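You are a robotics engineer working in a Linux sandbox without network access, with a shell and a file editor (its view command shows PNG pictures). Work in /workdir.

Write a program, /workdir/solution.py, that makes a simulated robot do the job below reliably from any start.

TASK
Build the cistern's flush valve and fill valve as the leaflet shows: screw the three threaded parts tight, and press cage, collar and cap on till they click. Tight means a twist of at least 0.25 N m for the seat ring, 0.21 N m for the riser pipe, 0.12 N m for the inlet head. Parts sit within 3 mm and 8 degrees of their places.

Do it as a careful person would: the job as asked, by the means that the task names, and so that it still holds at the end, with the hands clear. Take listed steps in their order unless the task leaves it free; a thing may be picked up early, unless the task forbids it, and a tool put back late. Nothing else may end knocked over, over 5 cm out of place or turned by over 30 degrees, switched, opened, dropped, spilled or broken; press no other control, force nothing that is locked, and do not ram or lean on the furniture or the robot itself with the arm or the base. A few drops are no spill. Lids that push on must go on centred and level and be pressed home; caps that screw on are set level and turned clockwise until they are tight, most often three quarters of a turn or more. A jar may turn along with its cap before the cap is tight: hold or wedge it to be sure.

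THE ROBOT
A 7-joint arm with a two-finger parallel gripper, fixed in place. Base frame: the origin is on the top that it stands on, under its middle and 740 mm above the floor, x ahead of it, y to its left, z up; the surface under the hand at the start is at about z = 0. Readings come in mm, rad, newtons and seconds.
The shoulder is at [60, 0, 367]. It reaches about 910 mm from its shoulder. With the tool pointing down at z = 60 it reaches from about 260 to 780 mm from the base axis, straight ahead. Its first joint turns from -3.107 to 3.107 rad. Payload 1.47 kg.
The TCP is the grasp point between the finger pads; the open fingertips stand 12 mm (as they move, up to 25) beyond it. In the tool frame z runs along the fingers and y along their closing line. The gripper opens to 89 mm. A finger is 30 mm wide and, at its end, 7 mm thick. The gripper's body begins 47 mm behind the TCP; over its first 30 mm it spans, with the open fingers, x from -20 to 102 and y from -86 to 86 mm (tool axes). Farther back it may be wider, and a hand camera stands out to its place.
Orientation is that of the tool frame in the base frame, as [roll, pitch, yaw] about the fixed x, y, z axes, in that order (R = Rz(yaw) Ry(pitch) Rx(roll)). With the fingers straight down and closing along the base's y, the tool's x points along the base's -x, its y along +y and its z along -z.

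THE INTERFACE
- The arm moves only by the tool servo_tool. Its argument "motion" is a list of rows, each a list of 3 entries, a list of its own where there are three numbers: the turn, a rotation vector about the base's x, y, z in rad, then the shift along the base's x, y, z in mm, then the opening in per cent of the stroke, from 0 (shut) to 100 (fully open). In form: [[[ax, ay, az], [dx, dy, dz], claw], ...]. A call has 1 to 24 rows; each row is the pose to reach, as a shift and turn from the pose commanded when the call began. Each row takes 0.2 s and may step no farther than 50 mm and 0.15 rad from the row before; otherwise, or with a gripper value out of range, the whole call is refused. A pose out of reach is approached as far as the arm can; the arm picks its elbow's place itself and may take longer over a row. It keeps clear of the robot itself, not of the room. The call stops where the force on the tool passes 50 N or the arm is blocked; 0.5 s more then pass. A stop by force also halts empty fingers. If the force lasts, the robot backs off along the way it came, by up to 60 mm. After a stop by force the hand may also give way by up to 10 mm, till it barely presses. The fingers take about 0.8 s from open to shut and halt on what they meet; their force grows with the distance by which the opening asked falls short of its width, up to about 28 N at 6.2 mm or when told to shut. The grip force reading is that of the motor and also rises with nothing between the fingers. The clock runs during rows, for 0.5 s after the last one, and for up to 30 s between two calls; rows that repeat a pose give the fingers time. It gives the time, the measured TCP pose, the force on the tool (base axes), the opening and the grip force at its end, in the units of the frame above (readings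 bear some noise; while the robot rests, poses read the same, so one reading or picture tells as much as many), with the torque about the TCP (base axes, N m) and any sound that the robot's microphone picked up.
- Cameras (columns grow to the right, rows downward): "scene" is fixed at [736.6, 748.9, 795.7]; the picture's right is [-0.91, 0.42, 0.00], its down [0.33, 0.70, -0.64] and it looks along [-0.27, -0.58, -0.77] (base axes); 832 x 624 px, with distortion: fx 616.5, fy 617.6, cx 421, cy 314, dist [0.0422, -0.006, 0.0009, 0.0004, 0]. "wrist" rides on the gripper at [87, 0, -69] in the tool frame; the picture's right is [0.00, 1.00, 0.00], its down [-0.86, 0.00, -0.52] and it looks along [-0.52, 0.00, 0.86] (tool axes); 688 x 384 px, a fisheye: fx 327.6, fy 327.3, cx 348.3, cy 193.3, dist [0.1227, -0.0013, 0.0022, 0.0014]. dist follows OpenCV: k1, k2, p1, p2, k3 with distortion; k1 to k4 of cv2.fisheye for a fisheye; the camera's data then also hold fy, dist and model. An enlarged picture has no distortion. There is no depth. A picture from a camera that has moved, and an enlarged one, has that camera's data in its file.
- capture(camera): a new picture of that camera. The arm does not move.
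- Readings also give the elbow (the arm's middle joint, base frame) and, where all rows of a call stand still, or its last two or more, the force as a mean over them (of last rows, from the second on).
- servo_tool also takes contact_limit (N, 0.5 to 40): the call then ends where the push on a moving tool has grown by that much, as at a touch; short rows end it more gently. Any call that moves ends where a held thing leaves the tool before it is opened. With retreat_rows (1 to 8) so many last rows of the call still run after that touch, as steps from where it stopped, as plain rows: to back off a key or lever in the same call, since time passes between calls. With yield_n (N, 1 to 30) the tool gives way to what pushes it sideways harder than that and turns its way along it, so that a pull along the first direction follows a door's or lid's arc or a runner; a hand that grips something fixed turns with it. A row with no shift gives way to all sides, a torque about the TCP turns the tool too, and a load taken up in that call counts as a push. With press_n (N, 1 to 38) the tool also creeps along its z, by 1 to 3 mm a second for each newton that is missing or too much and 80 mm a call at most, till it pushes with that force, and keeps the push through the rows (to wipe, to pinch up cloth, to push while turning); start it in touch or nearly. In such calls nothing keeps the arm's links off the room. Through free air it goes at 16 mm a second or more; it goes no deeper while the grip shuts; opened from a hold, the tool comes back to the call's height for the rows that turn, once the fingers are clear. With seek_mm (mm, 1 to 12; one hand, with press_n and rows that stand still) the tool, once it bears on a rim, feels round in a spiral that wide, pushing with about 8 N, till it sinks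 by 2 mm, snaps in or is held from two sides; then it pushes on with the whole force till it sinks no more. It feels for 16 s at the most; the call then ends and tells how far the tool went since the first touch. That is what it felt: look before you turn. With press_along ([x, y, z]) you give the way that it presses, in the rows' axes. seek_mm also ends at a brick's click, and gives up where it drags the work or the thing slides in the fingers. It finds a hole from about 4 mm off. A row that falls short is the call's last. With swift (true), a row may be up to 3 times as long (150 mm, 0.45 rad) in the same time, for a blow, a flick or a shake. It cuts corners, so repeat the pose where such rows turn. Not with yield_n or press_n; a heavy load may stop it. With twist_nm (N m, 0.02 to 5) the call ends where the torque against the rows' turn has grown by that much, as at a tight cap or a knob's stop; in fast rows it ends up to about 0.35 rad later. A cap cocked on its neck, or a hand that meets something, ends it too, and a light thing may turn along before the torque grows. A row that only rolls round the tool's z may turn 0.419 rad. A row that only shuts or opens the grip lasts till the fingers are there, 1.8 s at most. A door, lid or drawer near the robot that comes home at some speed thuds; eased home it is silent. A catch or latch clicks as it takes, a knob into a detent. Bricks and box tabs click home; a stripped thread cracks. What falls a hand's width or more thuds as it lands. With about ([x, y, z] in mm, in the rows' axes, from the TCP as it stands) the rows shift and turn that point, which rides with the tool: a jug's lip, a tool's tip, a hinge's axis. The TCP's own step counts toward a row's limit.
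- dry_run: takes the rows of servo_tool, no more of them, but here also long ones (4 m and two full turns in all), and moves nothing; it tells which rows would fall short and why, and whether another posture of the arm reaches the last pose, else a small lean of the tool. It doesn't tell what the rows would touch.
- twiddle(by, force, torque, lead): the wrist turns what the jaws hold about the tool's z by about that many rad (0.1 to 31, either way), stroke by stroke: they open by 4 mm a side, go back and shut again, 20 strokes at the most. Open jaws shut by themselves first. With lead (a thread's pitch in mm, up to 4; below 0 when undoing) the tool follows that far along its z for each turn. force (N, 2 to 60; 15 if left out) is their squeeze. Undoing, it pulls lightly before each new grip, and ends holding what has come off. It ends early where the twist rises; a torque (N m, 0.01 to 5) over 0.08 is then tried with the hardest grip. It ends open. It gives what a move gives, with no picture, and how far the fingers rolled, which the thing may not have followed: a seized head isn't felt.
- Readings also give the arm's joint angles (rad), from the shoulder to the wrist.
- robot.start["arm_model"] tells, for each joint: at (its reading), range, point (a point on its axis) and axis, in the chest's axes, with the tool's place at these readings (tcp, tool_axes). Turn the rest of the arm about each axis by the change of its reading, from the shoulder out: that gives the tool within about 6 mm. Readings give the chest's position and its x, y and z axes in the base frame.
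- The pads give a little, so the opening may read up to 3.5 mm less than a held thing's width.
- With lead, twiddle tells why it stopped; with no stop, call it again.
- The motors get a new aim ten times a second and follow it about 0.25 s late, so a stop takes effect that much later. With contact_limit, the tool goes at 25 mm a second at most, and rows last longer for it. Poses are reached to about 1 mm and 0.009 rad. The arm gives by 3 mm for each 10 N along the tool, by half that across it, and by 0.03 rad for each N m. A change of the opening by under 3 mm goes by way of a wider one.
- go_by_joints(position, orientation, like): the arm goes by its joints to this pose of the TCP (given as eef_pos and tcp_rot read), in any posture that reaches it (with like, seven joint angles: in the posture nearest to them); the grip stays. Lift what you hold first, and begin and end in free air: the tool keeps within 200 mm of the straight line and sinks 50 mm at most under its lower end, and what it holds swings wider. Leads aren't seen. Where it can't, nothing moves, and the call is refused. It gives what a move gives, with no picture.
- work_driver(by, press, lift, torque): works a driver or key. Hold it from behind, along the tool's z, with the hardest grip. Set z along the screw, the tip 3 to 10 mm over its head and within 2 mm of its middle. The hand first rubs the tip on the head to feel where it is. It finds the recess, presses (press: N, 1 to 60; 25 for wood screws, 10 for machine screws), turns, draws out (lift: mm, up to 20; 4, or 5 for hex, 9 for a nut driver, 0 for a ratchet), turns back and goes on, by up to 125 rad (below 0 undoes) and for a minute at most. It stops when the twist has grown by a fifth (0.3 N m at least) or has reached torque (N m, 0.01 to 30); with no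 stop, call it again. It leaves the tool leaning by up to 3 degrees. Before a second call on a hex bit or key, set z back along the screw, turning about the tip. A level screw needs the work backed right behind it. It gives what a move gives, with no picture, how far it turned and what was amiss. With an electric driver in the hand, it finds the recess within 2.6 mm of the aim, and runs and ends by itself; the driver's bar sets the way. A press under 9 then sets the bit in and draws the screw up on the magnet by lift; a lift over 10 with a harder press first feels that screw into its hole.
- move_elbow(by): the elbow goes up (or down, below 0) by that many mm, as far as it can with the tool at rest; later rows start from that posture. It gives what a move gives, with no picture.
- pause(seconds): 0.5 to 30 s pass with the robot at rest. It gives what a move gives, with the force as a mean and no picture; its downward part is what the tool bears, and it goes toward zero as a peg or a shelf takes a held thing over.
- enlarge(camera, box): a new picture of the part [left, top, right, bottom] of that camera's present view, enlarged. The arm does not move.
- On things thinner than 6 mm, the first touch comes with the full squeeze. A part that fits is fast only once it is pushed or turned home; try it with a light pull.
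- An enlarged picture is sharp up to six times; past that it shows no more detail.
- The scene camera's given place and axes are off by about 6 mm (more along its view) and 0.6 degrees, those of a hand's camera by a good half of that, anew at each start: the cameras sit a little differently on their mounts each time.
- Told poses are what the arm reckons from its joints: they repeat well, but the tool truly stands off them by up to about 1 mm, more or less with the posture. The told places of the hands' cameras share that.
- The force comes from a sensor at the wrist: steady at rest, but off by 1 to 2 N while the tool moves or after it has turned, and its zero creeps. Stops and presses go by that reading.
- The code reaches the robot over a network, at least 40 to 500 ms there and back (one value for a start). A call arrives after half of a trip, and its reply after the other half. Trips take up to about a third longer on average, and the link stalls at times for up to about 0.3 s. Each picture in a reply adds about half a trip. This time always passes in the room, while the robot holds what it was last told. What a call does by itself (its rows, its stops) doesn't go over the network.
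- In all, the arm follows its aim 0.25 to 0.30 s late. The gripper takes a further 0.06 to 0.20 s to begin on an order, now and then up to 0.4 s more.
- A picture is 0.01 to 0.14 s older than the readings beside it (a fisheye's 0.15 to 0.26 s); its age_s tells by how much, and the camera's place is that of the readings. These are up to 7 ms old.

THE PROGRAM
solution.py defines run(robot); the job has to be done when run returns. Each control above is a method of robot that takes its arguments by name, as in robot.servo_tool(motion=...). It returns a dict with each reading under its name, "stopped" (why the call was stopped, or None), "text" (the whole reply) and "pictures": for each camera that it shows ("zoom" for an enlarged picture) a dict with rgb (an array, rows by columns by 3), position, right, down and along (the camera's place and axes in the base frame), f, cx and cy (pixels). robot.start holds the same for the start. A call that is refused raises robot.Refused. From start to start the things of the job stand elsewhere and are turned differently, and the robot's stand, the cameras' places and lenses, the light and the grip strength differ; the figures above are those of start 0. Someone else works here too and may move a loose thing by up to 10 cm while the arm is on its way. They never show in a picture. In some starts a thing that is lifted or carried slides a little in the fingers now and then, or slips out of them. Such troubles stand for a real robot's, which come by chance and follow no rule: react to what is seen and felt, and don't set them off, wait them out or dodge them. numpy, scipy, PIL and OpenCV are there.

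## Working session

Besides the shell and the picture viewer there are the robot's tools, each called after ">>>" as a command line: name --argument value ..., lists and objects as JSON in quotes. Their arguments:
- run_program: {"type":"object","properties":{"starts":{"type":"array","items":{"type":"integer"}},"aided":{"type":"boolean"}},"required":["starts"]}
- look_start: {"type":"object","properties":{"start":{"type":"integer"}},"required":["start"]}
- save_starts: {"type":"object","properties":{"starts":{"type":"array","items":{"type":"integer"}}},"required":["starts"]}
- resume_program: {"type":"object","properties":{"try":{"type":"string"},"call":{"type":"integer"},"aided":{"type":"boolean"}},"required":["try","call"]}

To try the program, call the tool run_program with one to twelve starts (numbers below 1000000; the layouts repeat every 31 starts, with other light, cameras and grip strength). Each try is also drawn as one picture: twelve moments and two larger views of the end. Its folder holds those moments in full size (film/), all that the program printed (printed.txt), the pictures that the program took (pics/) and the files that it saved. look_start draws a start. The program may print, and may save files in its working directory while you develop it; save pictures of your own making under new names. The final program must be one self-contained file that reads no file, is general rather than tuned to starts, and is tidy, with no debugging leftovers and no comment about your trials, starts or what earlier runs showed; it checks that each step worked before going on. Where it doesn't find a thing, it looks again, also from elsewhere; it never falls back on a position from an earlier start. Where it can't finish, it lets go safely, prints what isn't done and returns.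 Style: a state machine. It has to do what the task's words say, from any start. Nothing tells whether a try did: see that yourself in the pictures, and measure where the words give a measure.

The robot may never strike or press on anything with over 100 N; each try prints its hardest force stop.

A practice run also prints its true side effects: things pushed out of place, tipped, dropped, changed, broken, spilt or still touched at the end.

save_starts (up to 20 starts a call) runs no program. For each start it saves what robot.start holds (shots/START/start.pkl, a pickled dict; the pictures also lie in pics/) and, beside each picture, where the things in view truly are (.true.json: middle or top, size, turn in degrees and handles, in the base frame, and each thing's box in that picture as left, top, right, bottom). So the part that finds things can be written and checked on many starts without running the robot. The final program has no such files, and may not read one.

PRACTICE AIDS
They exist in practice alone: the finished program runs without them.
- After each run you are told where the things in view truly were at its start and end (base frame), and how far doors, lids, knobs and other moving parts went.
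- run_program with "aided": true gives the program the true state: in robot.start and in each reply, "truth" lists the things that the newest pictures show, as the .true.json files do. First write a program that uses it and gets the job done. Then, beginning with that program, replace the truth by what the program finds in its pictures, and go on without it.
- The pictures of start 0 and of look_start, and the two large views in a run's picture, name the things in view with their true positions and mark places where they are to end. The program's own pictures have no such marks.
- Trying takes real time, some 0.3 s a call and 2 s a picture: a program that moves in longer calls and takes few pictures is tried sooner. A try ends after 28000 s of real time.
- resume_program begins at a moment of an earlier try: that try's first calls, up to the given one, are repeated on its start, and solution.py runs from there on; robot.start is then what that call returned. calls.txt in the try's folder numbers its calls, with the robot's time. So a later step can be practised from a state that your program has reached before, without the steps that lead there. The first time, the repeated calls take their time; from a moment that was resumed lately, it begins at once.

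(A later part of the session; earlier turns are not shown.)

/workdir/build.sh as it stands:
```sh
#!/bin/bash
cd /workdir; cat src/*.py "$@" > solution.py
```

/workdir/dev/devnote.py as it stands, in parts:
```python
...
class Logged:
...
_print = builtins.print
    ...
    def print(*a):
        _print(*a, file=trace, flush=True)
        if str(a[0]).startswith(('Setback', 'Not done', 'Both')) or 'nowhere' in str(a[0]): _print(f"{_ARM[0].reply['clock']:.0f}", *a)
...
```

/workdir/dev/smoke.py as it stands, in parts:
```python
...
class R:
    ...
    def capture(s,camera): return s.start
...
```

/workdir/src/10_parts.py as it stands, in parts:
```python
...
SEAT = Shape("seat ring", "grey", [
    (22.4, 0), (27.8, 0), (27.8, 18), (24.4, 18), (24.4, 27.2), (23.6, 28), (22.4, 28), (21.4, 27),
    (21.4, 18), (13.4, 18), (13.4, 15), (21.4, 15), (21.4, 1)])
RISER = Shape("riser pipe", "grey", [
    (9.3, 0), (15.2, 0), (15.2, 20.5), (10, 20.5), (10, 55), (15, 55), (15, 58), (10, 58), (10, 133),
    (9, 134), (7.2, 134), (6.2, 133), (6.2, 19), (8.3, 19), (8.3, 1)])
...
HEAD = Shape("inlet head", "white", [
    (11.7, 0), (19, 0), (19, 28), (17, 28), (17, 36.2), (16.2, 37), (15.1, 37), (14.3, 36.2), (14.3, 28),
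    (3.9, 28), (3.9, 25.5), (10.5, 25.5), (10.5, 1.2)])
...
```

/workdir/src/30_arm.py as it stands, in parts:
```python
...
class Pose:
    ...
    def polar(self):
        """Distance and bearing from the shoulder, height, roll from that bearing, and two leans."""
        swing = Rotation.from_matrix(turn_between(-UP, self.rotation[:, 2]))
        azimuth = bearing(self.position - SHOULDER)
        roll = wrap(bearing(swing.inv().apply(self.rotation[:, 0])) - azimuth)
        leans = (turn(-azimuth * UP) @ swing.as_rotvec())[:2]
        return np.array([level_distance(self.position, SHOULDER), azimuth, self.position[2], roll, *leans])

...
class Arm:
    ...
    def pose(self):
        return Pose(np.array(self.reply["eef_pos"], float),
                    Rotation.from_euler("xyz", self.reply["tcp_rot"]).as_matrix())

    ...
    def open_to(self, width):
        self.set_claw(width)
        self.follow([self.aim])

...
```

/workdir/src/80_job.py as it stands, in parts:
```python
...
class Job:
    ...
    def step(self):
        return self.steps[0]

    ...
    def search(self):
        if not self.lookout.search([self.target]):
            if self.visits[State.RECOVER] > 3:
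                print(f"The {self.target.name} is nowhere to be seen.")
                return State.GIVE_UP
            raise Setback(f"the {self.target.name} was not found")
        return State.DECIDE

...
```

```bash
cd /workdir; cat > dev/lows.py <<'E'
import sys,glob,re,collections
rows=collections.defaultdict(list)
for d in sorted(sum((glob.glob(f'/workdir/runs/{r}_*') for r in sys.argv[1:]),[])):
    try: L=open(d+'/trace.txt').read().splitlines()
    except: continue
    part=None; cur=collections.defaultdict(list)
    for l in L:
        m=re.search(r'===== MOUNT (\S+ ?\S*?) \1?',l)
        if '===== MOUNT' in l: part=l.split('MOUNT ')[1][:9]
        if ' lowered ' in l: cur[part].append(float(re.search(r'\[(.*?)\]',l).group(1).split()[2]))
    for p,v in cur.items(): rows[p].append((d.split('start')[1],v))
for p,v in rows.items():
    print(p.ljust(10),' '.join(f"{s}:"+'/'.join(f'{z:.1f}' for z in zs) for s,zs in v))
E
python3 dev/lows.py 026; grep -n "contact_limit': 5" runs/026_start77/log.txt runs/026_start84/log.txt | sed 's/joint angles[^|]*|//; s/elbow[^|]*|//' | cut -c1-520 | head -8
```

```text
outlet ga  69:-0.2 70:1.2 75:0.6 77:0.7 79:0.4 80:1.3 84:0.7 86:1.2 89:1.2 90:1.1
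inlet was  69:20.7/-0.2 70:0.5 75:-0.3 77:21.4/19.0/0.4 79:0.4 80:1.1 84:0.8 86:1.0 89:1.0 90:0.8
seat ring  69:6.8 70:12.1/4.5 75:6.9 77:7.0 79:6.9 80:7.3 84:7.2 86:7.5 89:7.1 90:7.0
riser pip  69:5.3 70:5.8 75:5.4 77:13.3/6.2 79:5.8 80:6.0 84:5.5 86:6.1 89:5.8 90:5.7
flush sea  69:9.2 70:9.6 75:9.6 77:8.7 79:8.5 80:9.7 84:9.2 86:9.5 89:9.1 90:10.2
fill floa  69:0.1 70:0.7 75:0.1 77:0.5 79:0.9 80:1.1 84:0.6 86:0.6 89:0.8 90:0.6
overflow   69:0.1/0.5 70:0.9/0.7 75:7.4/0.3/7.7/0.4 77:1.2/0.3 79:8.4/0.9/8.1/0.7 80:1.1/8.3/0.0 84:0.7/8.3/1.1 86:1.7/0.5 89:0.9/0.8 90:1.0/8.2/-0.1
inlet fil  69:1.4 70:2.0 75:0.6 77:1.6 79:1.4 80:2.3 84:18.0/2.2 86:1.7 89:1.6 90:2.3
flush flo  69:18.8 70:19.7 75:18.5 77:19.5 79:19.2 80:20.1 84:18.9 86:19.5 89:18.4 90:20.3
inlet hea  69:6.9 70:6.9 75:6.5 77:6.3 79:7.0 80:6.9 84:6.8 86:13.4/7.7 89:13.3/7.3 90:6.6
guide cag  69:1.8 70:2.5 75:1.5 77:2.4 79:2.1 80:1.9 84:9.4/-0.3 86:2.7 89:1.8 90:3.4
diaphragm  69:7.2/6.7/3.2 70:3.5 75:7.2/3.4 77:3.7 79:3.2 80:7.3/4.0 84:3.4 86:3.7 89:7.3/4.7 90:7.0/3.6
head cap   69:1.4 70:7.8/2.4 75:1.1 77:8.4/8.7/8.6/7.8/2.2 79:8.2/1.5 80:1.7 84:8.0/7.1/7.2/7.3/7.5/7.6/7.4/1.7 86:2.5 89:1.6 90:8.2/1.7
runs/026_start77/log.txt:145:145 servo_tool {'contact_limit': 5, 'rows': 14, 'last': '([0.000 0.000 0.000], [0.01 0 -1.39], 0.00)'} -> clock: 195.4 | eef_pos: [404.2, 6.8, 76.7] | tcp_rot: [3.14, -0.002, 0.017] | ft_force: [0.3, 0.1, -0.1] | wrist_torque: [-0.02, 0.04, 0.0] | opening: 29.1 | grasp_force: 27.7 |   joints allow a turn about the tool's z of: [3.84, -3.84] | stopped in row 2: the force on the tool changed by as much as was asked; the commanded pose now lies on the row's line, as far along as the tool g
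runs/026_start77/log.txt:147:147 servo_tool {'contact_limit': 5, 'rows': 14, 'last': '([0.000 0.000 0.000], [0.01 0 -1.41], 0.00)'} -> clock: 197.6 | eef_pos: [404.6, 7.1, 73.7] | tcp_rot: [3.14, 0.002, 0.017] | ft_force: [-0.6, 0.1, -0.3] | wrist_torque: [0.01, 0.01, 0.0] | opening: 29.1 | grasp_force: 27.9 |   joints allow a turn about the tool's z of: [3.84, -3.84] | stopped in row 2: the force on the tool changed by as much as was asked; the commanded pose now lies on the row's line, as far along as the tool go
runs/026_start77/log.txt:227:227 servo_tool {'contact_limit': 5, 'rows': 14, 'last': '([0.000 0.000 -0.000], [0 0 -1.42], 0.00)'} -> clock: 332.3 | eef_pos: [403.3, 6.5, 173.1] | tcp_rot: [3.138, 0.003, 1.326] | ft_force: [0.1, 0.0, -0.3] | wrist_torque: [-0.01, 0.01, 0.0] | opening: 20.1 | grasp_force: 27.4 |   joints allow a turn about the tool's z of: [5.061, -1.745]
runs/026_start77/log.txt:548:548 servo_tool {'contact_limit': 5, 'rows': 14, 'last': '([-0.000 0.000 0.000], [0 0 -1.56], 0.00)'} -> clock: 792.6 | eef_pos: [404.7, 6.8, 222.1] | tcp_rot: [3.142, -0.009, 0.024] | ft_force: [-0.4, -0.2, 1.1] | wrist_torque: [0.03, 0.01, -0.01] | opening: 40.9 | grasp_force: 27.6 |   joints allow a turn about the tool's z of: [3.84, -3.142] | stopped in row 3: the force on the tool changed by as much as was asked; the commanded pose now lies on the row's line, as far along as the too
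runs/026_start77/log.txt:550:550 servo_tool {'contact_limit': 5, 'rows': 14, 'last': '([-0.000 0.000 0.000], [-0.15 0 -1.16], 0.00)'} -> clock: 794.9 | eef_pos: [404.6, 6.8, 221.7] | tcp_rot: [-3.14, -0.003, 0.028] | ft_force: [-0.4, -0.1, 0.7] | wrist_torque: [0.01, 0.04, -0.01] | opening: 40.9 | grasp_force: 28.0 |   joints allow a turn about the tool's z of: [3.84, -3.142] | stopped in row 2: the force on the tool changed by as much as was asked; the commanded pose now lies on the row's line, as far along as the
runs/026_start77/log.txt:552:552 servo_tool {'contact_limit': 5, 'rows': 14, 'last': '([-0.000 0.000 0.000], [-0.517 0.000 -0.998], 0.00)'} -> clock: 797.5 | eef_pos: [404.7, 7.1, 221.5] | tcp_rot: [-3.14, 0.0, 0.035] | ft_force: [-0.3, -0.1, 0.5] | wrist_torque: [0.01, 0.02, 0.0] | opening: 40.9 | grasp_force: 27.1 |   joints allow a turn about the tool's z of: [3.84, -3.142] | stopped in row 3: the force on the tool changed by as much as was asked; the commanded pose now lies on the row's line, as far along as th
runs/026_start84/log.txt:435:435 servo_tool {'contact_limit': 5, 'rows': 14, 'last': '([0.000 -0.000 0.000], [-0 0.02 -1.52], 0.00)'} -> clock: 677.4 | eef_pos: [331.8, 5.5, 212.0] | tcp_rot: [-3.14, -0.002, 0.812] | ft_force: [-0.1, 0.1, -0.1] | wrist_torque: [0.01, -0.03, 0.0] | opening: 16.8 | grasp_force: 25.1 |   joints allow a turn about the tool's z of: [4.014, -3.142]
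runs/026_start84/log.txt:547:547 servo_tool {'contact_limit': 5, 'rows': 14, 'last': '([-0.000 -0.001 -0.000], [0.15 -0.68 -1.49], 0.00)'} -> clock: 866.2 | eef_pos: [413.8, 87.3, 174.1] | tcp_rot: [-3.126, -0.007, 0.246] | ft_force: [0.2, 1.1, 0.4] | wrist_torque: [0.14, 0.0, -0.02] | opening: 56.0 | grasp_force: 25.0 |   joints allow a turn about the tool's z of: [3.142, -2.967]
```

```bash
cd /workdir; for s in 69 79 77 86; do echo == $s; grep -E "SCREW|tighten|snug" runs/026_start$s/trace.txt | sed 's/eef_pos[^|]*|//; s/| grasp_force//; s/call.*//' | cut -c1-170 | awk '/snug/{printf " %s", $NF; next} {printf "\n%s", $0}'; echo; done; grep -l seek_mm dev/*.py
```

```text
== 69

 238.3 ===== SCREW seat ring seat ring 
 299.9 tighten True  ft_force: [-0.3, 1.3, 0.0] | wrist_torque: [-0.13, -0.16, -0.32] | opening: 56.1 : 27.6 | stopped in row 2: the torque grew by the amount asked  0.50)
 335.5 ===== SCREW riser pipe riser pipe 
 391.9 tighten True  ft_force: [-1.1, 0.6, -0.2] | wrist_torque: [0.04, -0.02, -0.17] | opening: 19.5 : 27.9 | stopped in row 5: the torque grew by the amount asked  0.28) 0.27) 0.23) 0.24) 0.25) 0.21)
 595.0 ===== SCREW inlet head inlet head 
 653.3 tighten True  ft_force: [-0.6, 0.4, -0.1] | wrist_torque: [-0.01, 0.01, -0.19] | opening: 38.1 : 27.7 | stopped in row 2: the torque grew by the amount asked  0.19) 0.19) 0.18) 0.35) 0.29) 0.21)
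== 79

 318.7 ===== SCREW seat ring seat ring 
 383.6 tighten True  ft_force: [-1.3, 0.3, -0.1] | wrist_torque: [0.04, -0.55, -0.21] | opening: 55.5 : 20.9 | stopped in row 4: the torque grew by the amount asked  0.43)
 427.5 ===== SCREW riser pipe riser pipe 
 490.3 tighten True  ft_force: [-0.1, -0.1, -0.8] | wrist_torque: [0.07, 0.02, -0.12] | opening: 19.6 : 20.9 | stopped in row 10: the torque grew by the amount asked  0.22) 0.20) 0.18) 0.20) 0.18) 0.15)
 715.9 ===== SCREW inlet head inlet head 
 777.2 tighten True  ft_force: [0.0, 0.1, 0.2] | wrist_torque: [0.0, 0.03, -0.15] | opening: 38.1 : 20.9 | stopped in row 2: the torque grew by the amount asked  0.20) 0.20) 0.19) 0.32) 0.27) 0.23)
== 77

 238.0 ===== SCREW seat ring seat ring 
 291.2 tighten True  ft_force: [-0.5, 0.9, 0.0] | wrist_torque: [-0.15, -0.21, -0.59] | opening: 56.1 : 27.9 | stopped in row 2: the torque grew by the amount asked  0.39)
 334.4 ===== SCREW riser pipe riser pipe 
 386.9 tighten True  ft_force: [-0.8, 0.7, 0.1] | wrist_torque: [-0.03, -0.04, -0.09] | opening: 20.1 : 27.8 | stopped in row 5: the torque grew by the amount asked  0.22) 0.23) 0.27) 0.23) 0.21) 0.25)
 589.1 ===== SCREW inlet head inlet head 
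 641.2 tighten True  ft_force: [-0.1, 0.3, 0.2] | wrist_torque: [0.03, -0.01, -0.15] | opening: 37.2 : 27.6 | stopped in row 3: the torque grew by the amount asked  0.16) 0.16) 0.17) 0.20) 0.65)
== 86

 385.4 ===== SCREW seat ring seat ring 
 443.7 tighten True  ft_force: [0.2, 0.3, 1.3] | wrist_torque: [-0.21, -0.12, -0.29] | opening: 55.2 : 27.5 | stopped in row 2: the torque grew by the amount asked  0.78)
 480.9 ===== SCREW riser pipe riser pipe 
 538.8 tighten True  ft_force: [0.0, 0.2, 0.8] | wrist_torque: [-0.04, -0.09, -0.15] | opening: 19.5 : 27.5 | stopped in row 6: the torque grew by the amount asked  0.25) 0.28) 0.22) 0.20) 0.16) 0.18)
 759.0 ===== SCREW inlet head inlet head 
 818.9 tighten True  ft_force: [0.0, 0.2, 0.5] | wrist_torque: [0.0, 0.0, -0.18] | opening: 37.2 : 28.0 | stopped in row 2: the torque grew by the amount asked  0.21) 0.20) 0.21) 0.49)
```

```bash
cd /workdir; ls runs/026_start79 | grep -v '^n[0-9]' ; cat runs/026_start79/printed.txt | head; python3 -c "
import json
d=json.load(open('shots/0/pics/000_scene.true.json'))
print({k:v for k,v in d.items() if k!='things'})
for t in d['things']: print(t)
" | cut -c1-260; cat dev/resume.py | cut -c1-200; cat dev/mkresume.py; grep -n "=====" runs/026_start79/trace.txt | grep -E "SCREW|CHECK (riser|inlet head|seat)"
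```

```text
calls.txt
film
film.png
log.txt
pics
printed.txt
solution.py
states.pkl
trace.txt
982 Both valves are built.
{'time_s': 0.0}
{'name': 'outlet gasket', 'centre': [504.0, 271.0, 4.0], 'size': [56.0, 56.0, 8.0], 'yaw': -15.0, 'tilt': 0, 'foot_top_z': [0.0, 8.0], 'box': [411, 368, 448, 402]}
{'name': 'flush seal', 'centre': [548.0, 521.0, 4.0], 'size': [40.0, 40.0, 7.0], 'yaw': 44.0, 'tilt': 0, 'foot_top_z': [0.0, 7.0], 'box': [465, 532, 499, 567]}
{'name': 'overflow tube', 'centre': [152.0, -245.0, 75.0], 'size': [37.0, 37.0, 150.0], 'yaw': -55.0, 'tilt': 0, 'foot_top_z': [0.0, 150.0], 'box': [468, 80, 488, 151]}
{'name': 'flush float', 'centre': [645.0, 376.0, 13.0], 'size': [40.0, 40.0, 26.0], 'yaw': 165.0, 'tilt': 0, 'foot_top_z': [0.0, 26.0], 'box': [352, 459, 383, 496]}
{'name': 'inlet washer', 'centre': [301.0, -126.0, 4.0], 'size': [29.0, 29.0, 8.0], 'yaw': 35.0, 'tilt': 0, 'foot_top_z': [0.0, 8.0], 'box': [430, 191, 445, 203]}
{'name': 'fill float', 'centre': [441.0, -217.0, 22.0], 'size': [50.0, 50.0, 44.0], 'yaw': -117.0, 'tilt': 0, 'foot_top_z': [0.0, 44.0], 'box': [341, 165, 369, 198]}
{'name': 'inlet filter', 'centre': [292.0, 121.0, 15.0], 'size': [17.0, 17.0, 29.0], 'yaw': -26.0, 'tilt': 0, 'foot_top_z': [0.0, 29.0], 'box': [499, 265, 509, 281]}
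{'name': 'diaphragm', 'centre': [230.0, 16.0, 8.0], 'size': [27.0, 27.0, 16.0], 'yaw': 120.0, 'tilt': 0, 'foot_top_z': [0.0, 16.0], 'box': [496, 225, 512, 238]}
{'name': 'seat ring', 'centre': [798.0, 176.0, 14.0], 'size': [55.0, 55.0, 28.0], 'yaw': 74.0, 'tilt': 0, 'foot_top_z': [0.0, 28.0], 'box': [200, 383, 242, 423]}
{'name': 'guide cage', 'centre': [629.0, 6.0, 47.0], 'size': [56.0, 56.0, 93.0], 'yaw': -64.0, 'tilt': 0, 'foot_top_z': [0.0, 93.0], 'box': [272, 244, 315, 307]}
{'name': 'overflow collar', 'centre': [493.0, 402.0, 14.0], 'size': [39.0, 39.0, 28.0], 'yaw': -123.0, 'tilt': 0, 'foot_top_z': [0.0, 28.0], 'box': [463, 432, 493, 465]}
{'name': 'riser pipe', 'centre': [375.0, -134.0, 81.0], 'size': [29.0, 29.0, 134.0], 'yaw': -135.0, 'tilt': 0, 'foot_top_z': [14.0, 148.0], 'box': [393, 139, 410, 206]}
{'name': 'inlet head', 'centre': [201.0, -110.0, 19.0], 'size': [37.0, 37.0, 37.0], 'yaw': 116.0, 'tilt': 0, 'foot_top_z': [0.0, 37.0], 'box': [476, 170, 497, 196]}
{'name': 'head cap', 'centre': [256.0, -284.0, 11.0], 'size': [40.0, 40.0, 21.0], 'yaw': -161.0, 'tilt': 0, 'foot_top_z': [0.0, 21.0], 'box': [415, 137, 435, 156]}
{'name': 'leaflet', 'centre': [781.0, -92.0, 133.0], 'size': [420.0, 193.0, 265.0], 'yaw': -134.0, 'tilt': 0, 'foot_top_z': [0.0, 265.0], 'box': [0, 72, 301, 395]}
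{'name': 'peg block', 'centre': [375.0, -134.0, 20.0], 'size': [170.0, 52.0, 40.0], 'yaw': -135.0, 'tilt': 0, 'foot_top_z': [0.0, 40.0], 'box': [373, 173, 429, 236]}
import base64, zlib
RESUME = pickle.loads(zlib.decompress(base64.b64decode(b'eJzNWmlYE1cXZgu4oOJSxZ0qblX4UBS1LnMRLAiCKOJShDBJJpngkISZgRCtCIosJXVjtNat7lut1taqdemgwueKVdxqtajg9hVUXCui8k1mJiEBHBOe/uj8mCdz7pz3nPfcc07uzU2a07I
# usage: mkresume.py RUNDIR CALL [STATE] -> writes dev/resume.py (add it to build.sh extras)
import sys,pickle,base64,zlib,glob
d=glob.glob(f'/workdir/runs/{sys.argv[1]}*')[0]; f=open(d+'/states.pkl','rb'); best=None
while True:
    try: e=pickle.load(f)
    except EOFError: break
    if e[0]==int(sys.argv[2]) and (best is None or (len(sys.argv)>3 and e[1]==sys.argv[3])): best=e
print(d.split('/')[-1],best[:2])
open('/workdir/dev/resume.py','w').write(f"import base64, zlib\nRESUME = pickle.loads(zlib.decompress(base64.b64decode({base64.b64encode(zlib.compress(pickle.dumps(best)))!r})))\n")
163: 318.7 ===== SCREW seat ring seat ring call 202 real 661 cpu 63
174: 388.0 ===== CHECK seat ring seat ring call 231 real 758 cpu 63
194: 427.5 ===== SCREW riser pipe riser pipe call 252 real 817 cpu 74
210: 500.9 ===== CHECK riser pipe riser pipe call 287 real 897 cpu 74
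316: 715.9 ===== SCREW inlet head inlet head call 432 real 1147 cpu 94
332: 787.6 ===== CHECK inlet head inlet head call 466 real 1250 cpu 94
```

```bash
cd /workdir; cat > dev/hyaw.py <<'E'
def hook(job):
    arm = job.arm
    def yaws():
        r = job.robot.capture(camera='scene')
        t = r['truth']; t = t['things'] if isinstance(t, dict) else t
        return {x['name'][:7]: (x['yaw'], x['foot_top_z'][0]) for x in t if x['name'] in ('riser pipe', 'inlet head', 'seat ring')}
    def snug():
        _print(job.step.part.name, 'snug start roll %.1f' % np.degrees(arm.pose.polar()[3]), arm.reply['wrist_torque'][2], yaws())
        for k in range(16):
            arm.spin(0.03, 0.04)
            _print('  roll %.1f' % np.degrees(arm.pose.polar()[3]), arm.reply['wrist_torque'][2], arm.opening, yaws(), arm.reply.get('heard') or '')
            if arm.reply['wrist_torque'][2] > 0.6: break
        arm.open_to(job.step.width + 9)
        _print('  open', arm.reply['wrist_torque'][2], yaws())
    job.snug_up = snug
    spin = arm.spin
    def logged(angle, step, sink=0.0, **o):
        a = np.degrees(arm.pose.polar()[3]); before = yaws() if o else None
        r = spin(angle, step, sink, **o)
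        if o: _print('spin %.1f -> %.1f' % (a, np.degrees(arm.pose.polar()[3])), o, r, arm.reply['wrist_torque'][2], before, yaws())
        return r
    arm.spin = logged
    job.steps = job.steps[:[s.part for s in job.steps].index(HEAD) + 1]
E
python3 dev/mkresume.py 026_start79 252 SCREW; ./build.sh dev/devnote.py dev/resume.py dev/hyaw.py; python3 dev/smoke.py
```

```text
026_start79 (252, 'SCREW')
unused globals: ['RESUME', 'os', 'run']
unused methods: []
smoke OK, reached servo_tool
```

>>> resume_program --try "026_start79" --call 252 --aided true

```text
start 79: the program ran to its end; ended at 838 s after 299 calls; force stops 0; side effects: none; picture: runs/027_start79/film.png
truly, at the start (base frame, mm): outlet gasket middle [145.0, 465.0, 4.0], turned 50.0 degrees; flush seal middle [368.0, 681.0, 4.0], turned 153.0 degrees; overflow tube middle [397.0, 241.0, 75.0], turned -50.0 degrees; flush float middle [418.0, 432.0, 13.0], turned -150.0 degrees; inlet washer middle [233.0, 57.0, 4.0], turned -61.0 degrees; fill float middle [88.0, 273.0, 22.0], turned 85.0 degrees; inlet filter middle [446.0, 94.0, 15.0], turned 21.0 degrees; diaphragm middle [155.0, 192.0, 8.0], turned 8.0 degrees; seat ring middle [173.0, 679.0, 14.0], turned 78.0 degrees; guide cage middle [307.0, 602.0, 47.0], turned -85.0 degrees; overflow collar middle [37.0, 497.0, 14.0], turned -136.0 degrees; riser pipe middle [344.0, 111.0, 81.0], turned -54.0 degrees; inlet head middle [433.0, 320.0, 19.0], turned 139.0 degrees; head cap middle [447.0, -25.0, 11.0], turned 165.0 degrees; peg block middle [344.0, 111.0, 20.0], turned -54.0 degrees; leaflet middle [597.0, 422.0, 133.0], turned -88.0 degrees
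truly, at the end (base frame, mm): outlet gasket middle [280.0, 456.0, 34.0], turned 35.0 degrees; flush seal middle [279.0, 455.0, 59.0], turned 125.0 degrees; overflow tube middle [279.0, 455.0, 128.0], turned -22.0 degrees; flush float middle [279.0, 455.0, 116.0], turned -148.0 degrees; inlet washer middle [280.0, 340.0, 34.0], turned -8.0 degrees; fill float middle [280.0, 340.0, 116.0], turned 57.0 degrees; inlet filter middle [279.0, 340.0, 166.0], turned 62.0 degrees; diaphragm middle [321.0, -120.0, 8.0], turned -35.0 degrees; seat ring middle [280.0, 455.0, 52.0], turned 129.0 degrees; guide cage middle [307.0, 602.0, 47.0], turned -85.0 degrees; overflow collar middle [37.0, 497.0, 14.0], turned -136.0 degrees; riser pipe middle [280.0, 340.0, 105.0], turned 45.0 degrees; inlet head middle [280.0, 340.0, 176.0], turned -130.0 degrees; head cap middle [447.0, -25.0, 11.0], turned 165.0 degrees; peg block middle [344.0, 111.0, 20.0], turned -54.0 degrees
05.0 -> -105.1 {'twist_nm': 0.13} False 0.07 {'seat ri': (129.0, 38.0), 'riser p': (46.0, 38.0), 'inlet h': (143.0, 159.0)} {'seat ri': (129.0, 38.0), 'riser p': (46.0, 38.0), 'inlet h': (-67.0, 158.0)}
spin 104.8 -> 54.4 {'twist_nm': 0.13} True -0.1 {'seat ri': (129.0, 38.0), 'riser p': (46.0, 38.0), 'inlet h': (-67.0, 158.0)} {'seat ri': (129.0, 38.0), 'riser p': (47.0, 38.0), 'inlet h': (-116.0, 158.0)}
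spin 54.3 -> 52.8 {'twist_nm': 0.132} True -0.16 {'seat ri': (129.0, 38.0), 'riser p': (47.0, 38.0), 'inlet h': (-116.0, 158.0)} {'seat ri': (129.0, 38.0), 'riser p': (47.0, 38.0), 'inlet h': (-117.0, 158.0)}
inlet head snug start roll 52.8 -0.16 {'seat ri': (129.0, 38.0), 'riser p': (47.0, 38.0), 'inlet h': (-117.0, 158.0)}
  roll 51.7 0.18 38.1 {'seat ri': (129.0, 38.0), 'riser p': (47.0, 38.0), 'inlet h': (-118.0, 158.0)} 
  roll 49.8 0.17 38.1 {'seat ri': (129.0, 38.0), 'riser p': (47.0, 38.0), 'inlet h': (-120.0, 158.0)} 
  roll 48.4 0.2 38.1 {'seat ri': (129.0, 38.0), 'riser p': (46.0, 38.0), 'inlet h': (-122.0, 158.0)} 
  roll 46.5 0.2 38.1 {'seat ri': (129.0, 38.0), 'riser p': (46.0, 38.0), 'inlet h': (-123.0, 158.0)} 
  roll 44.6 0.2 38.1 {'seat ri': (129.0, 38.0), 'riser p': (46.0, 38.0), 'inlet h': (-125.0, 158.0)} 
  roll 43.2 0.21 38.1 {'seat ri': (129.0, 38.0), 'riser p': (46.0, 38.0), 'inlet h': (-127.0, 158.0)} 
  roll 41.4 0.21 38.1 {'seat ri': (129.0, 38.0), 'riser p': (46.0, 38.0), 'inlet h': (-129.0, 158.0)} 
  roll 39.9 0.25 38.1 {'seat ri': (129.0, 38.0), 'riser p': (46.0, 38.0), 'inlet h': (-129.0, 158.0)} 
  roll 38.2 0.31 38.1 {'seat ri': (129.0, 38.0), 'riser p': (46.0, 38.0), 'inlet h': (-129.0, 158.0)} 
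  roll 36.5 0.29 38.1 {'seat ri': (129.0, 38.0), 'riser p': (46.0, 38.0), 'inlet h': (-130.0, 158.0)} 
  roll 34.7 0.25 38.1 {'seat ri': (129.0, 38.0), 'riser p': (46.0, 38.0), 'inlet h': (-130.0, 158.0)} 
  roll 32.8 0.21 37.7 {'seat ri': (129.0, 38.0), 'riser p': (46.0, 38.0), 'inlet h': (-130.0, 158.0)} 
  roll 30.9 0.22 37.7 {'seat ri': (129.0, 38.0), 'riser p': (46.0, 38.0), 'inlet h': (-130.0, 158.0)} 
  roll 29.1 0.2 37.7 {'seat ri': (129.0, 38.0), 'riser p': (45.0, 38.0), 'inlet h': (-130.0, 158.0)} 
  roll 27.9 0.22 37.4 {'seat ri': (129.0, 38.0), 'riser p': (45.0, 38.0), 'inlet h': (-130.0, 158.0)} 
  roll 26.0 0.33 37.4 {'seat ri': (129.0, 38.0), 'riser p': (45.0, 38.0), 'inlet h': (-130.0, 158.0)} 
  open 0.01 {'seat ri': (129.0, 38.0), 'riser p': (45.0, 38.0), 'inlet h': (-130.0, 158.0)}
838 Both valves are built.
```

```bash
cd /workdir; sed "s/'seat ri': (129.0, 38.0),\? \?//g" runs/027_start79/printed.txt | head -34 | cut -c1-200
```

```text
spin 104.9 -> -105.2 {'twist_nm': 0.13} False 0.03 {'riser p': (-119.0, 43.0), 'inlet h': (139.0, 0.0)} {'riser p': (31.0, 41.0), 'inlet h': (139.0, 0.0)}
spin 105.0 -> -104.9 {'twist_nm': 0.13} False 0.05 {'riser p': (31.0, 41.0), 'inlet h': (139.0, 0.0)} {'riser p': (-179.0, 40.0), 'inlet h': (139.0, 0.0)}
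spin 105.1 -> -105.1 {'twist_nm': 0.13} False 0.08 {'riser p': (-179.0, 40.0), 'inlet h': (139.0, 0.0)} {'riser p': (-29.0, 39.0), 'inlet h': (139.0, 0.0)}
spin 104.8 -> -105.1 {'twist_nm': 0.13} False 0.08 {'riser p': (-29.0, 39.0), 'inlet h': (139.0, 0.0)} {'riser p': (121.0, 38.0), 'inlet h': (139.0, 0.0)}
spin 104.9 -> 35.0 {'twist_nm': 0.13} True 0.03 {'riser p': (121.0, 38.0), 'inlet h': (139.0, 0.0)} {'riser p': (62.0, 38.0), 'inlet h': (139.0, 0.0)}
spin 35.1 -> 13.9 {'twist_nm': 0.231} True -0.12 {'riser p': (62.0, 38.0), 'inlet h': (139.0, 0.0)} {'riser p': (50.0, 38.0), 'inlet h': (139.0, 0.0)}
riser pipe snug start roll 13.9 -0.12 {'riser p': (50.0, 38.0), 'inlet h': (139.0, 0.0)}
  roll 12.8 0.21 19.6 {'riser p': (49.0, 38.0), 'inlet h': (139.0, 0.0)} 
  roll 11.0 0.18 19.6 {'riser p': (49.0, 38.0), 'inlet h': (139.0, 0.0)} 
  roll 9.2 0.21 20.0 {'riser p': (49.0, 38.0), 'inlet h': (139.0, 0.0)} 
  roll 7.3 0.21 20.0 {'riser p': (48.0, 38.0), 'inlet h': (139.0, 0.0)} 
  roll 5.8 0.22 20.0 {'riser p': (48.0, 38.0), 'inlet h': (139.0, 0.0)} 
  roll 3.8 0.22 20.0 {'riser p': (48.0, 38.0), 'inlet h': (139.0, 0.0)} 
  roll 2.5 0.2 20.0 {'riser p': (48.0, 38.0), 'inlet h': (139.0, 0.0)} 
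  roll 0.6 0.17 20.0 {'riser p': (47.0, 38.0), 'inlet h': (139.0, 0.0)} 
  roll -1.3 0.18 20.0 {'riser p': (47.0, 38.0), 'inlet h': (139.0, 0.0)} 
  roll -2.7 0.19 20.0 {'riser p': (47.0, 38.0), 'inlet h': (139.0, 0.0)} 
  roll -4.6 0.14 20.0 {'riser p': (47.0, 38.0), 'inlet h': (139.0, 0.0)} 
  roll -6.1 0.13 19.6 {'riser p': (47.0, 38.0), 'inlet h': (139.0, 0.0)} 
  roll -8.0 0.16 19.6 {'riser p': (47.0, 38.0), 'inlet h': (139.0, 0.0)} 
  roll -9.9 0.18 19.6 {'riser p': (47.0, 38.0), 'inlet h': (139.0, 0.0)} 
  roll -11.4 0.18 19.6 {'riser p': (47.0, 38.0), 'inlet h': (139.0, 0.0)} 
  roll -13.1 0.2 19.6 {'riser p': (47.0, 38.0), 'inlet h': (139.0, 0.0)} 
  open 0.02 {'riser p': (46.0, 38.0), 'inlet h': (139.0, 0.0)}
spin 104.9 -> -105.5 {'twist_nm': 0.13} False 0.07 {'riser p': (46.0, 38.0), 'inlet h': (54.0, 163.0)} {'riser p': (46.0, 38.0), 'inlet h': (-156.0, 162.0)}
spin 104.7 -> -105.3 {'twist_nm': 0.13} False 0.05 {'riser p': (46.0, 38.0), 'inlet h': (-156.0, 162.0)} {'riser p': (46.0, 38.0), 'inlet h': (-6.0, 161.0)}
spin 104.8 -> -105.6 {'twist_nm': 0.13} False 0.07 {'riser p': (46.0, 38.0), 'inlet h': (-6.0, 161.0)} {'riser p': (46.0, 38.0), 'inlet h': (143.0, 159.0)}
spin 105.0 -> -105.1 {'twist_nm': 0.13} False 0.07 {'riser p': (46.0, 38.0), 'inlet h': (143.0, 159.0)} {'riser p': (46.0, 38.0), 'inlet h': (-67.0, 158.0)}
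spin 104.8 -> 54.4 {'twist_nm': 0.13} True -0.1 {'riser p': (46.0, 38.0), 'inlet h': (-67.0, 158.0)} {'riser p': (47.0, 38.0), 'inlet h': (-116.0, 158.0)}
spin 54.3 -> 52.8 {'twist_nm': 0.132} True -0.16 {'riser p': (47.0, 38.0), 'inlet h': (-116.0, 158.0)} {'riser p': (47.0, 38.0), 'inlet h': (-117.0, 158.0)}
inlet head snug start roll 52.8 -0.16 {'riser p': (47.0, 38.0), 'inlet h': (-117.0, 158.0)}
  roll 51.7 0.18 38.1 {'riser p': (47.0, 38.0), 'inlet h': (-118.0, 158.0)} 
  roll 49.8 0.17 38.1 {'riser p': (47.0, 38.0), 'inlet h': (-120.0, 158.0)} 
  roll 48.4 0.2 38.1 {'riser p': (46.0, 38.0), 'inlet h': (-122.0, 158.0)} 
```

```bash
cd /workdir; grep -E "===== SCREW" runs/026_start77/trace.txt; cat > dev/hyaw2.py <<'E'
def hook(job):
    arm = job.arm
    def yaws():
        r = job.robot.capture(camera='scene')
        t = r['truth']; t = t['things'] if isinstance(t, dict) else t
        return [x['yaw'] for x in t if x['name'] in ('riser pipe', 'inlet head')]
    def snug():
        if job.step.part is RISER:
            arm.spin(-0.9, 0.1); _print('undone', yaws()); return
        out = []
        for k in range(45):
            arm.spin(0.04, 0.05)
            out.append('%.0f %.2f %s' % (np.degrees(arm.pose.polar()[3]), arm.reply['wrist_torque'][2], yaws()))
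            if arm.reply['wrist_torque'][2] > 0.6: break
        _print(' | '.join(out))
    job.snug_up = snug
    spin = arm.spin
    def logged(angle, step, sink=0.0, **o):
        a = np.degrees(arm.pose.polar()[3])
        r = spin(angle, step, sink, **o)
        if r: _print('spin %.1f -> %.1f' % (a, np.degrees(arm.pose.polar()[3])), o, r, arm.reply['wrist_torque'][2], yaws())
        return r
    arm.spin = logged
    job.steps = [s for s in job.steps if s.part in (RISER, HEAD)]
    job.awkward_part = lambda: None
E
python3 dev/mkresume.py 026_start77 $(grep "===== SCREW riser" runs/026_start77/trace.txt | sed 's/.*call \([0-9]*\).*/\1/') SCREW; ./build.sh dev/devnote.py dev/resume.py dev/hyaw2.py; python3 dev/smoke.py
```

```text
 238.0 ===== SCREW seat ring seat ring call 175 real 625 cpu 63
 334.4 ===== SCREW riser pipe riser pipe call 228 real 780 cpu 73
 589.1 ===== SCREW inlet head inlet head call 415 real 1106 cpu 98
026_start77 (228, 'SCREW')
unused globals: ['RESUME', 'os', 'run']
unused methods: []
smoke OK, reached servo_tool
```

>>> resume_program --try "026_start77" --call 228 --aided true

```text
start 77: the program ran to its end; ended at 500 s after 114 calls; force stops 0; side effects: none; picture: runs/028_start77/film.png
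truly, at the start (base frame, mm): outlet gasket middle [497.0, -76.0, 4.0], turned -147.0 degrees; flush seal middle [626.0, 284.0, 4.0], turned 27.0 degrees; overflow tube middle [289.0, 93.0, 75.0], turned -65.0 degrees; flush float middle [681.0, 94.0, 13.0], turned 69.0 degrees; inlet washer middle [174.0, -47.0, 4.0], turned -170.0 degrees; fill float middle [307.0, -73.0, 22.0], turned 40.0 degrees; inlet filter middle [311.0, -3.0, 15.0], turned 53.0 degrees; diaphragm middle [418.0, -201.0, 8.0], turned -107.0 degrees; seat ring middle [514.0, 265.0, 14.0], turned -40.0 degrees; guide cage middle [593.0, 170.0, 47.0], turned 144.0 degrees; overflow collar middle [797.0, 252.0, 14.0], turned -72.0 degrees; riser pipe middle [304.0, -205.0, 81.0], turned -135.0 degrees; inlet head middle [182.0, -216.0, 19.0], turned -128.0 degrees; head cap middle [120.0, -386.0, 11.0], turned -115.0 degrees; peg block middle [304.0, -205.0, 20.0], turned -135.0 degrees; leaflet middle [729.0, -164.0, 133.0], turned -134.0 degrees
truly, at the end (base frame, mm): outlet gasket middle [485.0, 88.0, 34.0], turned -125.0 degrees; flush seal middle [626.0, 284.0, 4.0], turned 27.0 degrees; overflow tube middle [289.0, 93.0, 75.0], turned -65.0 degrees; flush float middle [681.0, 94.0, 13.0], turned 69.0 degrees; inlet washer middle [404.0, 7.0, 34.0], turned -179.0 degrees; fill float middle [307.0, -73.0, 22.0], turned 40.0 degrees; inlet filter middle [311.0, -3.0, 15.0], turned 53.0 degrees; diaphragm middle [418.0, -201.0, 8.0], turned -107.0 degrees; seat ring middle [484.0, 88.0, 52.0], turned 13.0 degrees; guide cage middle [593.0, 170.0, 47.0], turned 144.0 degrees; overflow collar middle [560.0, 361.0, 14.0], turned -55.0 degrees; riser pipe middle [403.0, 7.0, 105.0],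 turned -38.0 degrees; inlet head middle [403.0, 7.0, 176.0], turned -50.0 degrees; head cap middle [120.0, -386.0, 11.0], turned -115.0 degrees; peg block middle [304.0, -205.0, 20.0], turned -135.0 degrees
spin 105.1 -> 35.6 {'twist_nm': 0.13} True 0.01 [-28.0, -128.0]
spin 35.5 -> 34.8 {'twist_nm': 0.231} True -0.13 [-28.0, -128.0]
undone [21.0, -128.0]
spin 104.9 -> 9.2 {'twist_nm': 0.13} True -0.05 [-21.0, -23.0]
spin 9.4 -> 4.6 {'twist_nm': 0.132} True -0.08 [-26.0, -28.0]
3 0.14 [-27.0, -29.0] | 1 0.14 [-28.0, -32.0] | -2 0.16 [-28.0, -34.0] | -4 0.18 [-28.0, -36.0] | -6 0.22 [-29.0, -38.0] | -9 0.16 [-29.0, -41.0] | -11 0.28 [-30.0, -43.0] | -13 0.36 [-32.0, -45.0] | -15 0.45 [-34.0, -46.0] | -17 0.60 [-35.0, -47.0] | -19 0.60 [-37.0, -49.0] | -21 0.65 [-37.0, -50.0]
500 Both valves are built.
```

```bash
cd /workdir; grep -E "===== DECIDE" runs/026_start77/trace.txt | head; cat > dev/hyaw3.py <<'E'
def hook(job):
    arm = job.arm
    def yaws():
        r = job.robot.capture(camera='scene')
        t = r['truth']; t = t['things'] if isinstance(t, dict) else t
        names = ('riser pipe', 'inlet head') if job.step.part is HEAD else (job.step.part.name,)
        return '/'.join('%.0f' % x['yaw'] for x in t if x['name'] in names)
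    def snug():
        if job.step.part is not HEAD: arm.spin(-0.9, 0.1)
        out = []
        for k in range(34):
            arm.spin(0.04, 0.05)
            out.append('%s:%.2f' % (yaws(), arm.reply['wrist_torque'][2]))
            if arm.reply['wrist_torque'][2] > 0.6: break
        _print(job.step.part.name, ' '.join(out))
    job.snug_up = snug
    job.steps = [s for s in job.steps if s.part in (SEAT, RISER, HEAD)]
    job.awkward_part = lambda: None
E
python3 dev/mkresume.py 026_start77 175 SCREW; ./build.sh dev/devnote.py dev/resume.py dev/hyaw3.py; python3 dev/smoke.py
```

```text
   0.0 ===== DECIDE outlet gasket None call 0 real 0 cpu 1
  26.9 ===== DECIDE outlet gasket None call 21 real 58 cpu 9
  57.0 ===== DECIDE outlet gasket None call 49 real 143 cpu 21
  71.7 ===== DECIDE outlet gasket overflow collar call 60 real 169 cpu 23
  92.8 ===== DECIDE outlet gasket overflow collar call 70 real 245 cpu 31
 111.5 ===== DECIDE outlet gasket inlet washer call 88 real 283 cpu 34
 128.4 ===== DECIDE outlet gasket inlet washer call 98 real 322 cpu 37
 141.8 ===== DECIDE outlet gasket outlet gasket call 109 real 343 cpu 39
 160.1 ===== DECIDE inlet washer outlet gasket call 121 real 389 cpu 44
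 178.4 ===== DECIDE inlet washer inlet washer call 136 real 414 cpu 45
026_start77 (175, 'SCREW')
unused globals: ['RESUME', 'os', 'run']
unused methods: []
smoke OK, reached servo_tool
```

>>> resume_program --try "026_start77" --call 175 --aided true

```text
start 77: the program ran to its end; ended at 545 s after 269 calls; force stops 0; side effects: none; picture: runs/029_start77/film.png
truly, at the start (base frame, mm): outlet gasket middle [497.0, -76.0, 4.0], turned -147.0 degrees; flush seal middle [626.0, 284.0, 4.0], turned 27.0 degrees; overflow tube middle [289.0, 93.0, 75.0], turned -65.0 degrees; flush float middle [681.0, 94.0, 13.0], turned 69.0 degrees; inlet washer middle [174.0, -47.0, 4.0], turned -170.0 degrees; fill float middle [307.0, -73.0, 22.0], turned 40.0 degrees; inlet filter middle [311.0, -3.0, 15.0], turned 53.0 degrees; diaphragm middle [418.0, -201.0, 8.0], turned -107.0 degrees; seat ring middle [514.0, 265.0, 14.0], turned -40.0 degrees; guide cage middle [593.0, 170.0, 47.0], turned 144.0 degrees; overflow collar middle [797.0, 252.0, 14.0], turned -72.0 degrees; riser pipe middle [304.0, -205.0, 81.0], turned -135.0 degrees; inlet head middle [182.0, -216.0, 19.0], turned -128.0 degrees; head cap middle [120.0, -386.0, 11.0], turned -115.0 degrees; peg block middle [304.0, -205.0, 20.0], turned -135.0 degrees; leaflet middle [729.0, -164.0, 133.0], turned -134.0 degrees
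truly, at the end (base frame, mm): outlet gasket middle [485.0, 88.0, 34.0], turned -125.0 degrees; flush seal middle [626.0, 284.0, 4.0], turned 27.0 degrees; overflow tube middle [289.0, 93.0, 75.0], turned -65.0 degrees; flush float middle [681.0, 94.0, 13.0], turned 69.0 degrees; inlet washer middle [404.0, 7.0, 34.0], turned -180.0 degrees; fill float middle [307.0, -73.0, 22.0], turned 40.0 degrees; inlet filter middle [311.0, -3.0, 15.0], turned 53.0 degrees; diaphragm middle [418.0, -201.0, 8.0], turned -107.0 degrees; seat ring middle [484.0, 88.0, 52.0], turned 17.0 degrees; guide cage middle [593.0, 170.0, 47.0], turned 144.0 degrees; overflow collar middle [560.0, 361.0, 14.0], turned -55.0 degrees; riser pipe middle [403.0, 7.0, 105.0], turned -37.0 degrees; inlet head middle [403.0, 7.0, 176.0], turned 2.0 degrees; head cap middle [120.0, -386.0, 11.0], turned -115.0 degrees; peg block middle [304.0, -205.0, 20.0], turned -135.0 degrees
seat ring 71:0.05 69:-0.04 67:-0.04 65:-0.01 62:0.02 60:-0.05 58:-0.03 56:-0.03 53:0.00 51:0.05 49:0.05 46:0.00 44:0.03 42:0.05 40:0.04 37:0.04 35:-0.04 33:0.10 31:0.10 28:0.17 26:0.31 24:0.33 22:0.55 20:0.49 18:0.49 17:0.83
riser pipe 24:0.03 22:0.01 19:0.03 17:0.04 15:0.03 12:0.03 10:0.02 8:0.03 6:0.02 3:0.03 1:0.01 -2:0.02 -4:0.02 -6:0.02 -8:0.01 -10:0.02 -13:0.03 -15:0.04 -17:0.05 -20:0.07 -22:0.13 -24:0.17 -26:0.17 -27:0.24 -27:0.21 -27:0.23 -28:0.26 -28:0.21 -28:0.30 -29:0.26 -29:0.26 -29:0.24 -29:0.18 -30:0.17
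inlet head -36/14:0.16 -36/11:0.18 -36/9:0.19 -36/7:0.19 -36/4:0.20 -36/2:0.28 -37/2:0.58 -37/2:0.66
545 Both valves are built.
```

```bash
cd /workdir; python3 dev/mkresume.py 026_start77 98 DECIDE; ./build.sh dev/devnote.py dev/resume.py dev/hyaw3.py; python3 dev/smoke.py
```

```text
026_start77 (98, 'DECIDE')
unused globals: ['RESUME', 'os', 'run']
unused methods: []
smoke OK, reached dry_run
```

>>> resume_program --try "026_start77" --call 98 --aided true

```text
start 77: the program ran to its end; ended at 473 s after 299 calls; force stops 0; side effects: none; picture: runs/030_start77/film.png
truly, at the start (base frame, mm): outlet gasket middle [497.0, -76.0, 4.0], turned -147.0 degrees; flush seal middle [626.0, 284.0, 4.0], turned 27.0 degrees; overflow tube middle [289.0, 93.0, 75.0], turned -65.0 degrees; flush float middle [681.0, 94.0, 13.0], turned 69.0 degrees; inlet washer middle [174.0, -47.0, 4.0], turned -170.0 degrees; fill float middle [307.0, -73.0, 22.0], turned 40.0 degrees; inlet filter middle [311.0, -3.0, 15.0], turned 53.0 degrees; diaphragm middle [418.0, -201.0, 8.0], turned -107.0 degrees; seat ring middle [514.0, 265.0, 14.0], turned -40.0 degrees; guide cage middle [593.0, 170.0, 47.0], turned 144.0 degrees; overflow collar middle [797.0, 252.0, 14.0], turned -72.0 degrees; riser pipe middle [304.0, -205.0, 81.0], turned -135.0 degrees; inlet head middle [182.0, -216.0, 19.0], turned -128.0 degrees; head cap middle [120.0, -386.0, 11.0], turned -115.0 degrees; peg block middle [304.0, -205.0, 20.0], turned -135.0 degrees; leaflet middle [729.0, -164.0, 133.0], turned -134.0 degrees
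truly, at the end (base frame, mm): outlet gasket middle [497.0, -76.0, 4.0], turned -147.0 degrees; flush seal middle [626.0, 284.0, 4.0], turned 27.0 degrees; overflow tube middle [289.0, 93.0, 75.0], turned -65.0 degrees; flush float middle [681.0, 94.0, 13.0], turned 69.0 degrees; inlet washer middle [181.0, -299.0, 4.0], turned 114.0 degrees; fill float middle [307.0, -73.0, 22.0], turned 40.0 degrees; inlet filter middle [311.0, -3.0, 15.0], turned 53.0 degrees; diaphragm middle [418.0, -201.0, 8.0], turned -107.0 degrees; seat ring middle [484.0, 88.0, 52.0], turned 31.0 degrees; guide cage middle [593.0, 170.0, 47.0], turned 144.0 degrees; overflow collar middle [560.0, 361.0, 14.0], turned -55.0 degrees; riser pipe middle [403.0, 7.0, 105.0], turned -19.0 degrees; inlet head middle [403.0, 7.0, 177.0], turned 9.0 degrees; head cap middle [120.0, -386.0, 11.0], turned -115.0 degrees; peg block middle [304.0, -205.0, 20.0], turned -135.0 degrees
seat ring 91:0.02 89:0.03 86:0.03 84:0.01 82:0.02 80:0.02 78:0.02 75:0.01 73:0.02 71:0.02 68:0.04 66:0.01 64:0.01 61:0.03 59:0.03 57:0.06 55:0.10 53:0.13 50:0.12 48:0.17 46:0.19 44:0.25 41:0.24 39:0.30 37:0.33 35:0.30 33:0.34 31:0.82
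riser pipe 37:0.03 34:0.01 32:0.03 30:0.04 27:0.02 25:0.02 23:0.03 20:0.02 18:0.04 16:0.02 14:0.02 11:0.02 9:0.03 7:0.05 4:0.08 2:0.10 0:0.15 -2:0.16 -4:0.19 -7:0.19 -9:0.24 -10:0.22 -11:0.27 -13:0.24 -14:0.30 -16:0.30 -18:0.29 -19:0.29 -19:0.28 -19:0.25 -19:0.25 -19:0.23 -19:0.25 -19:0.24
inlet head -19/18:0.18 -19/16:0.19 -19/14:0.19 -19/11:0.19 -19/9:0.38 -19/9:0.54 -19/9:0.66
473 Both valves are built.
```

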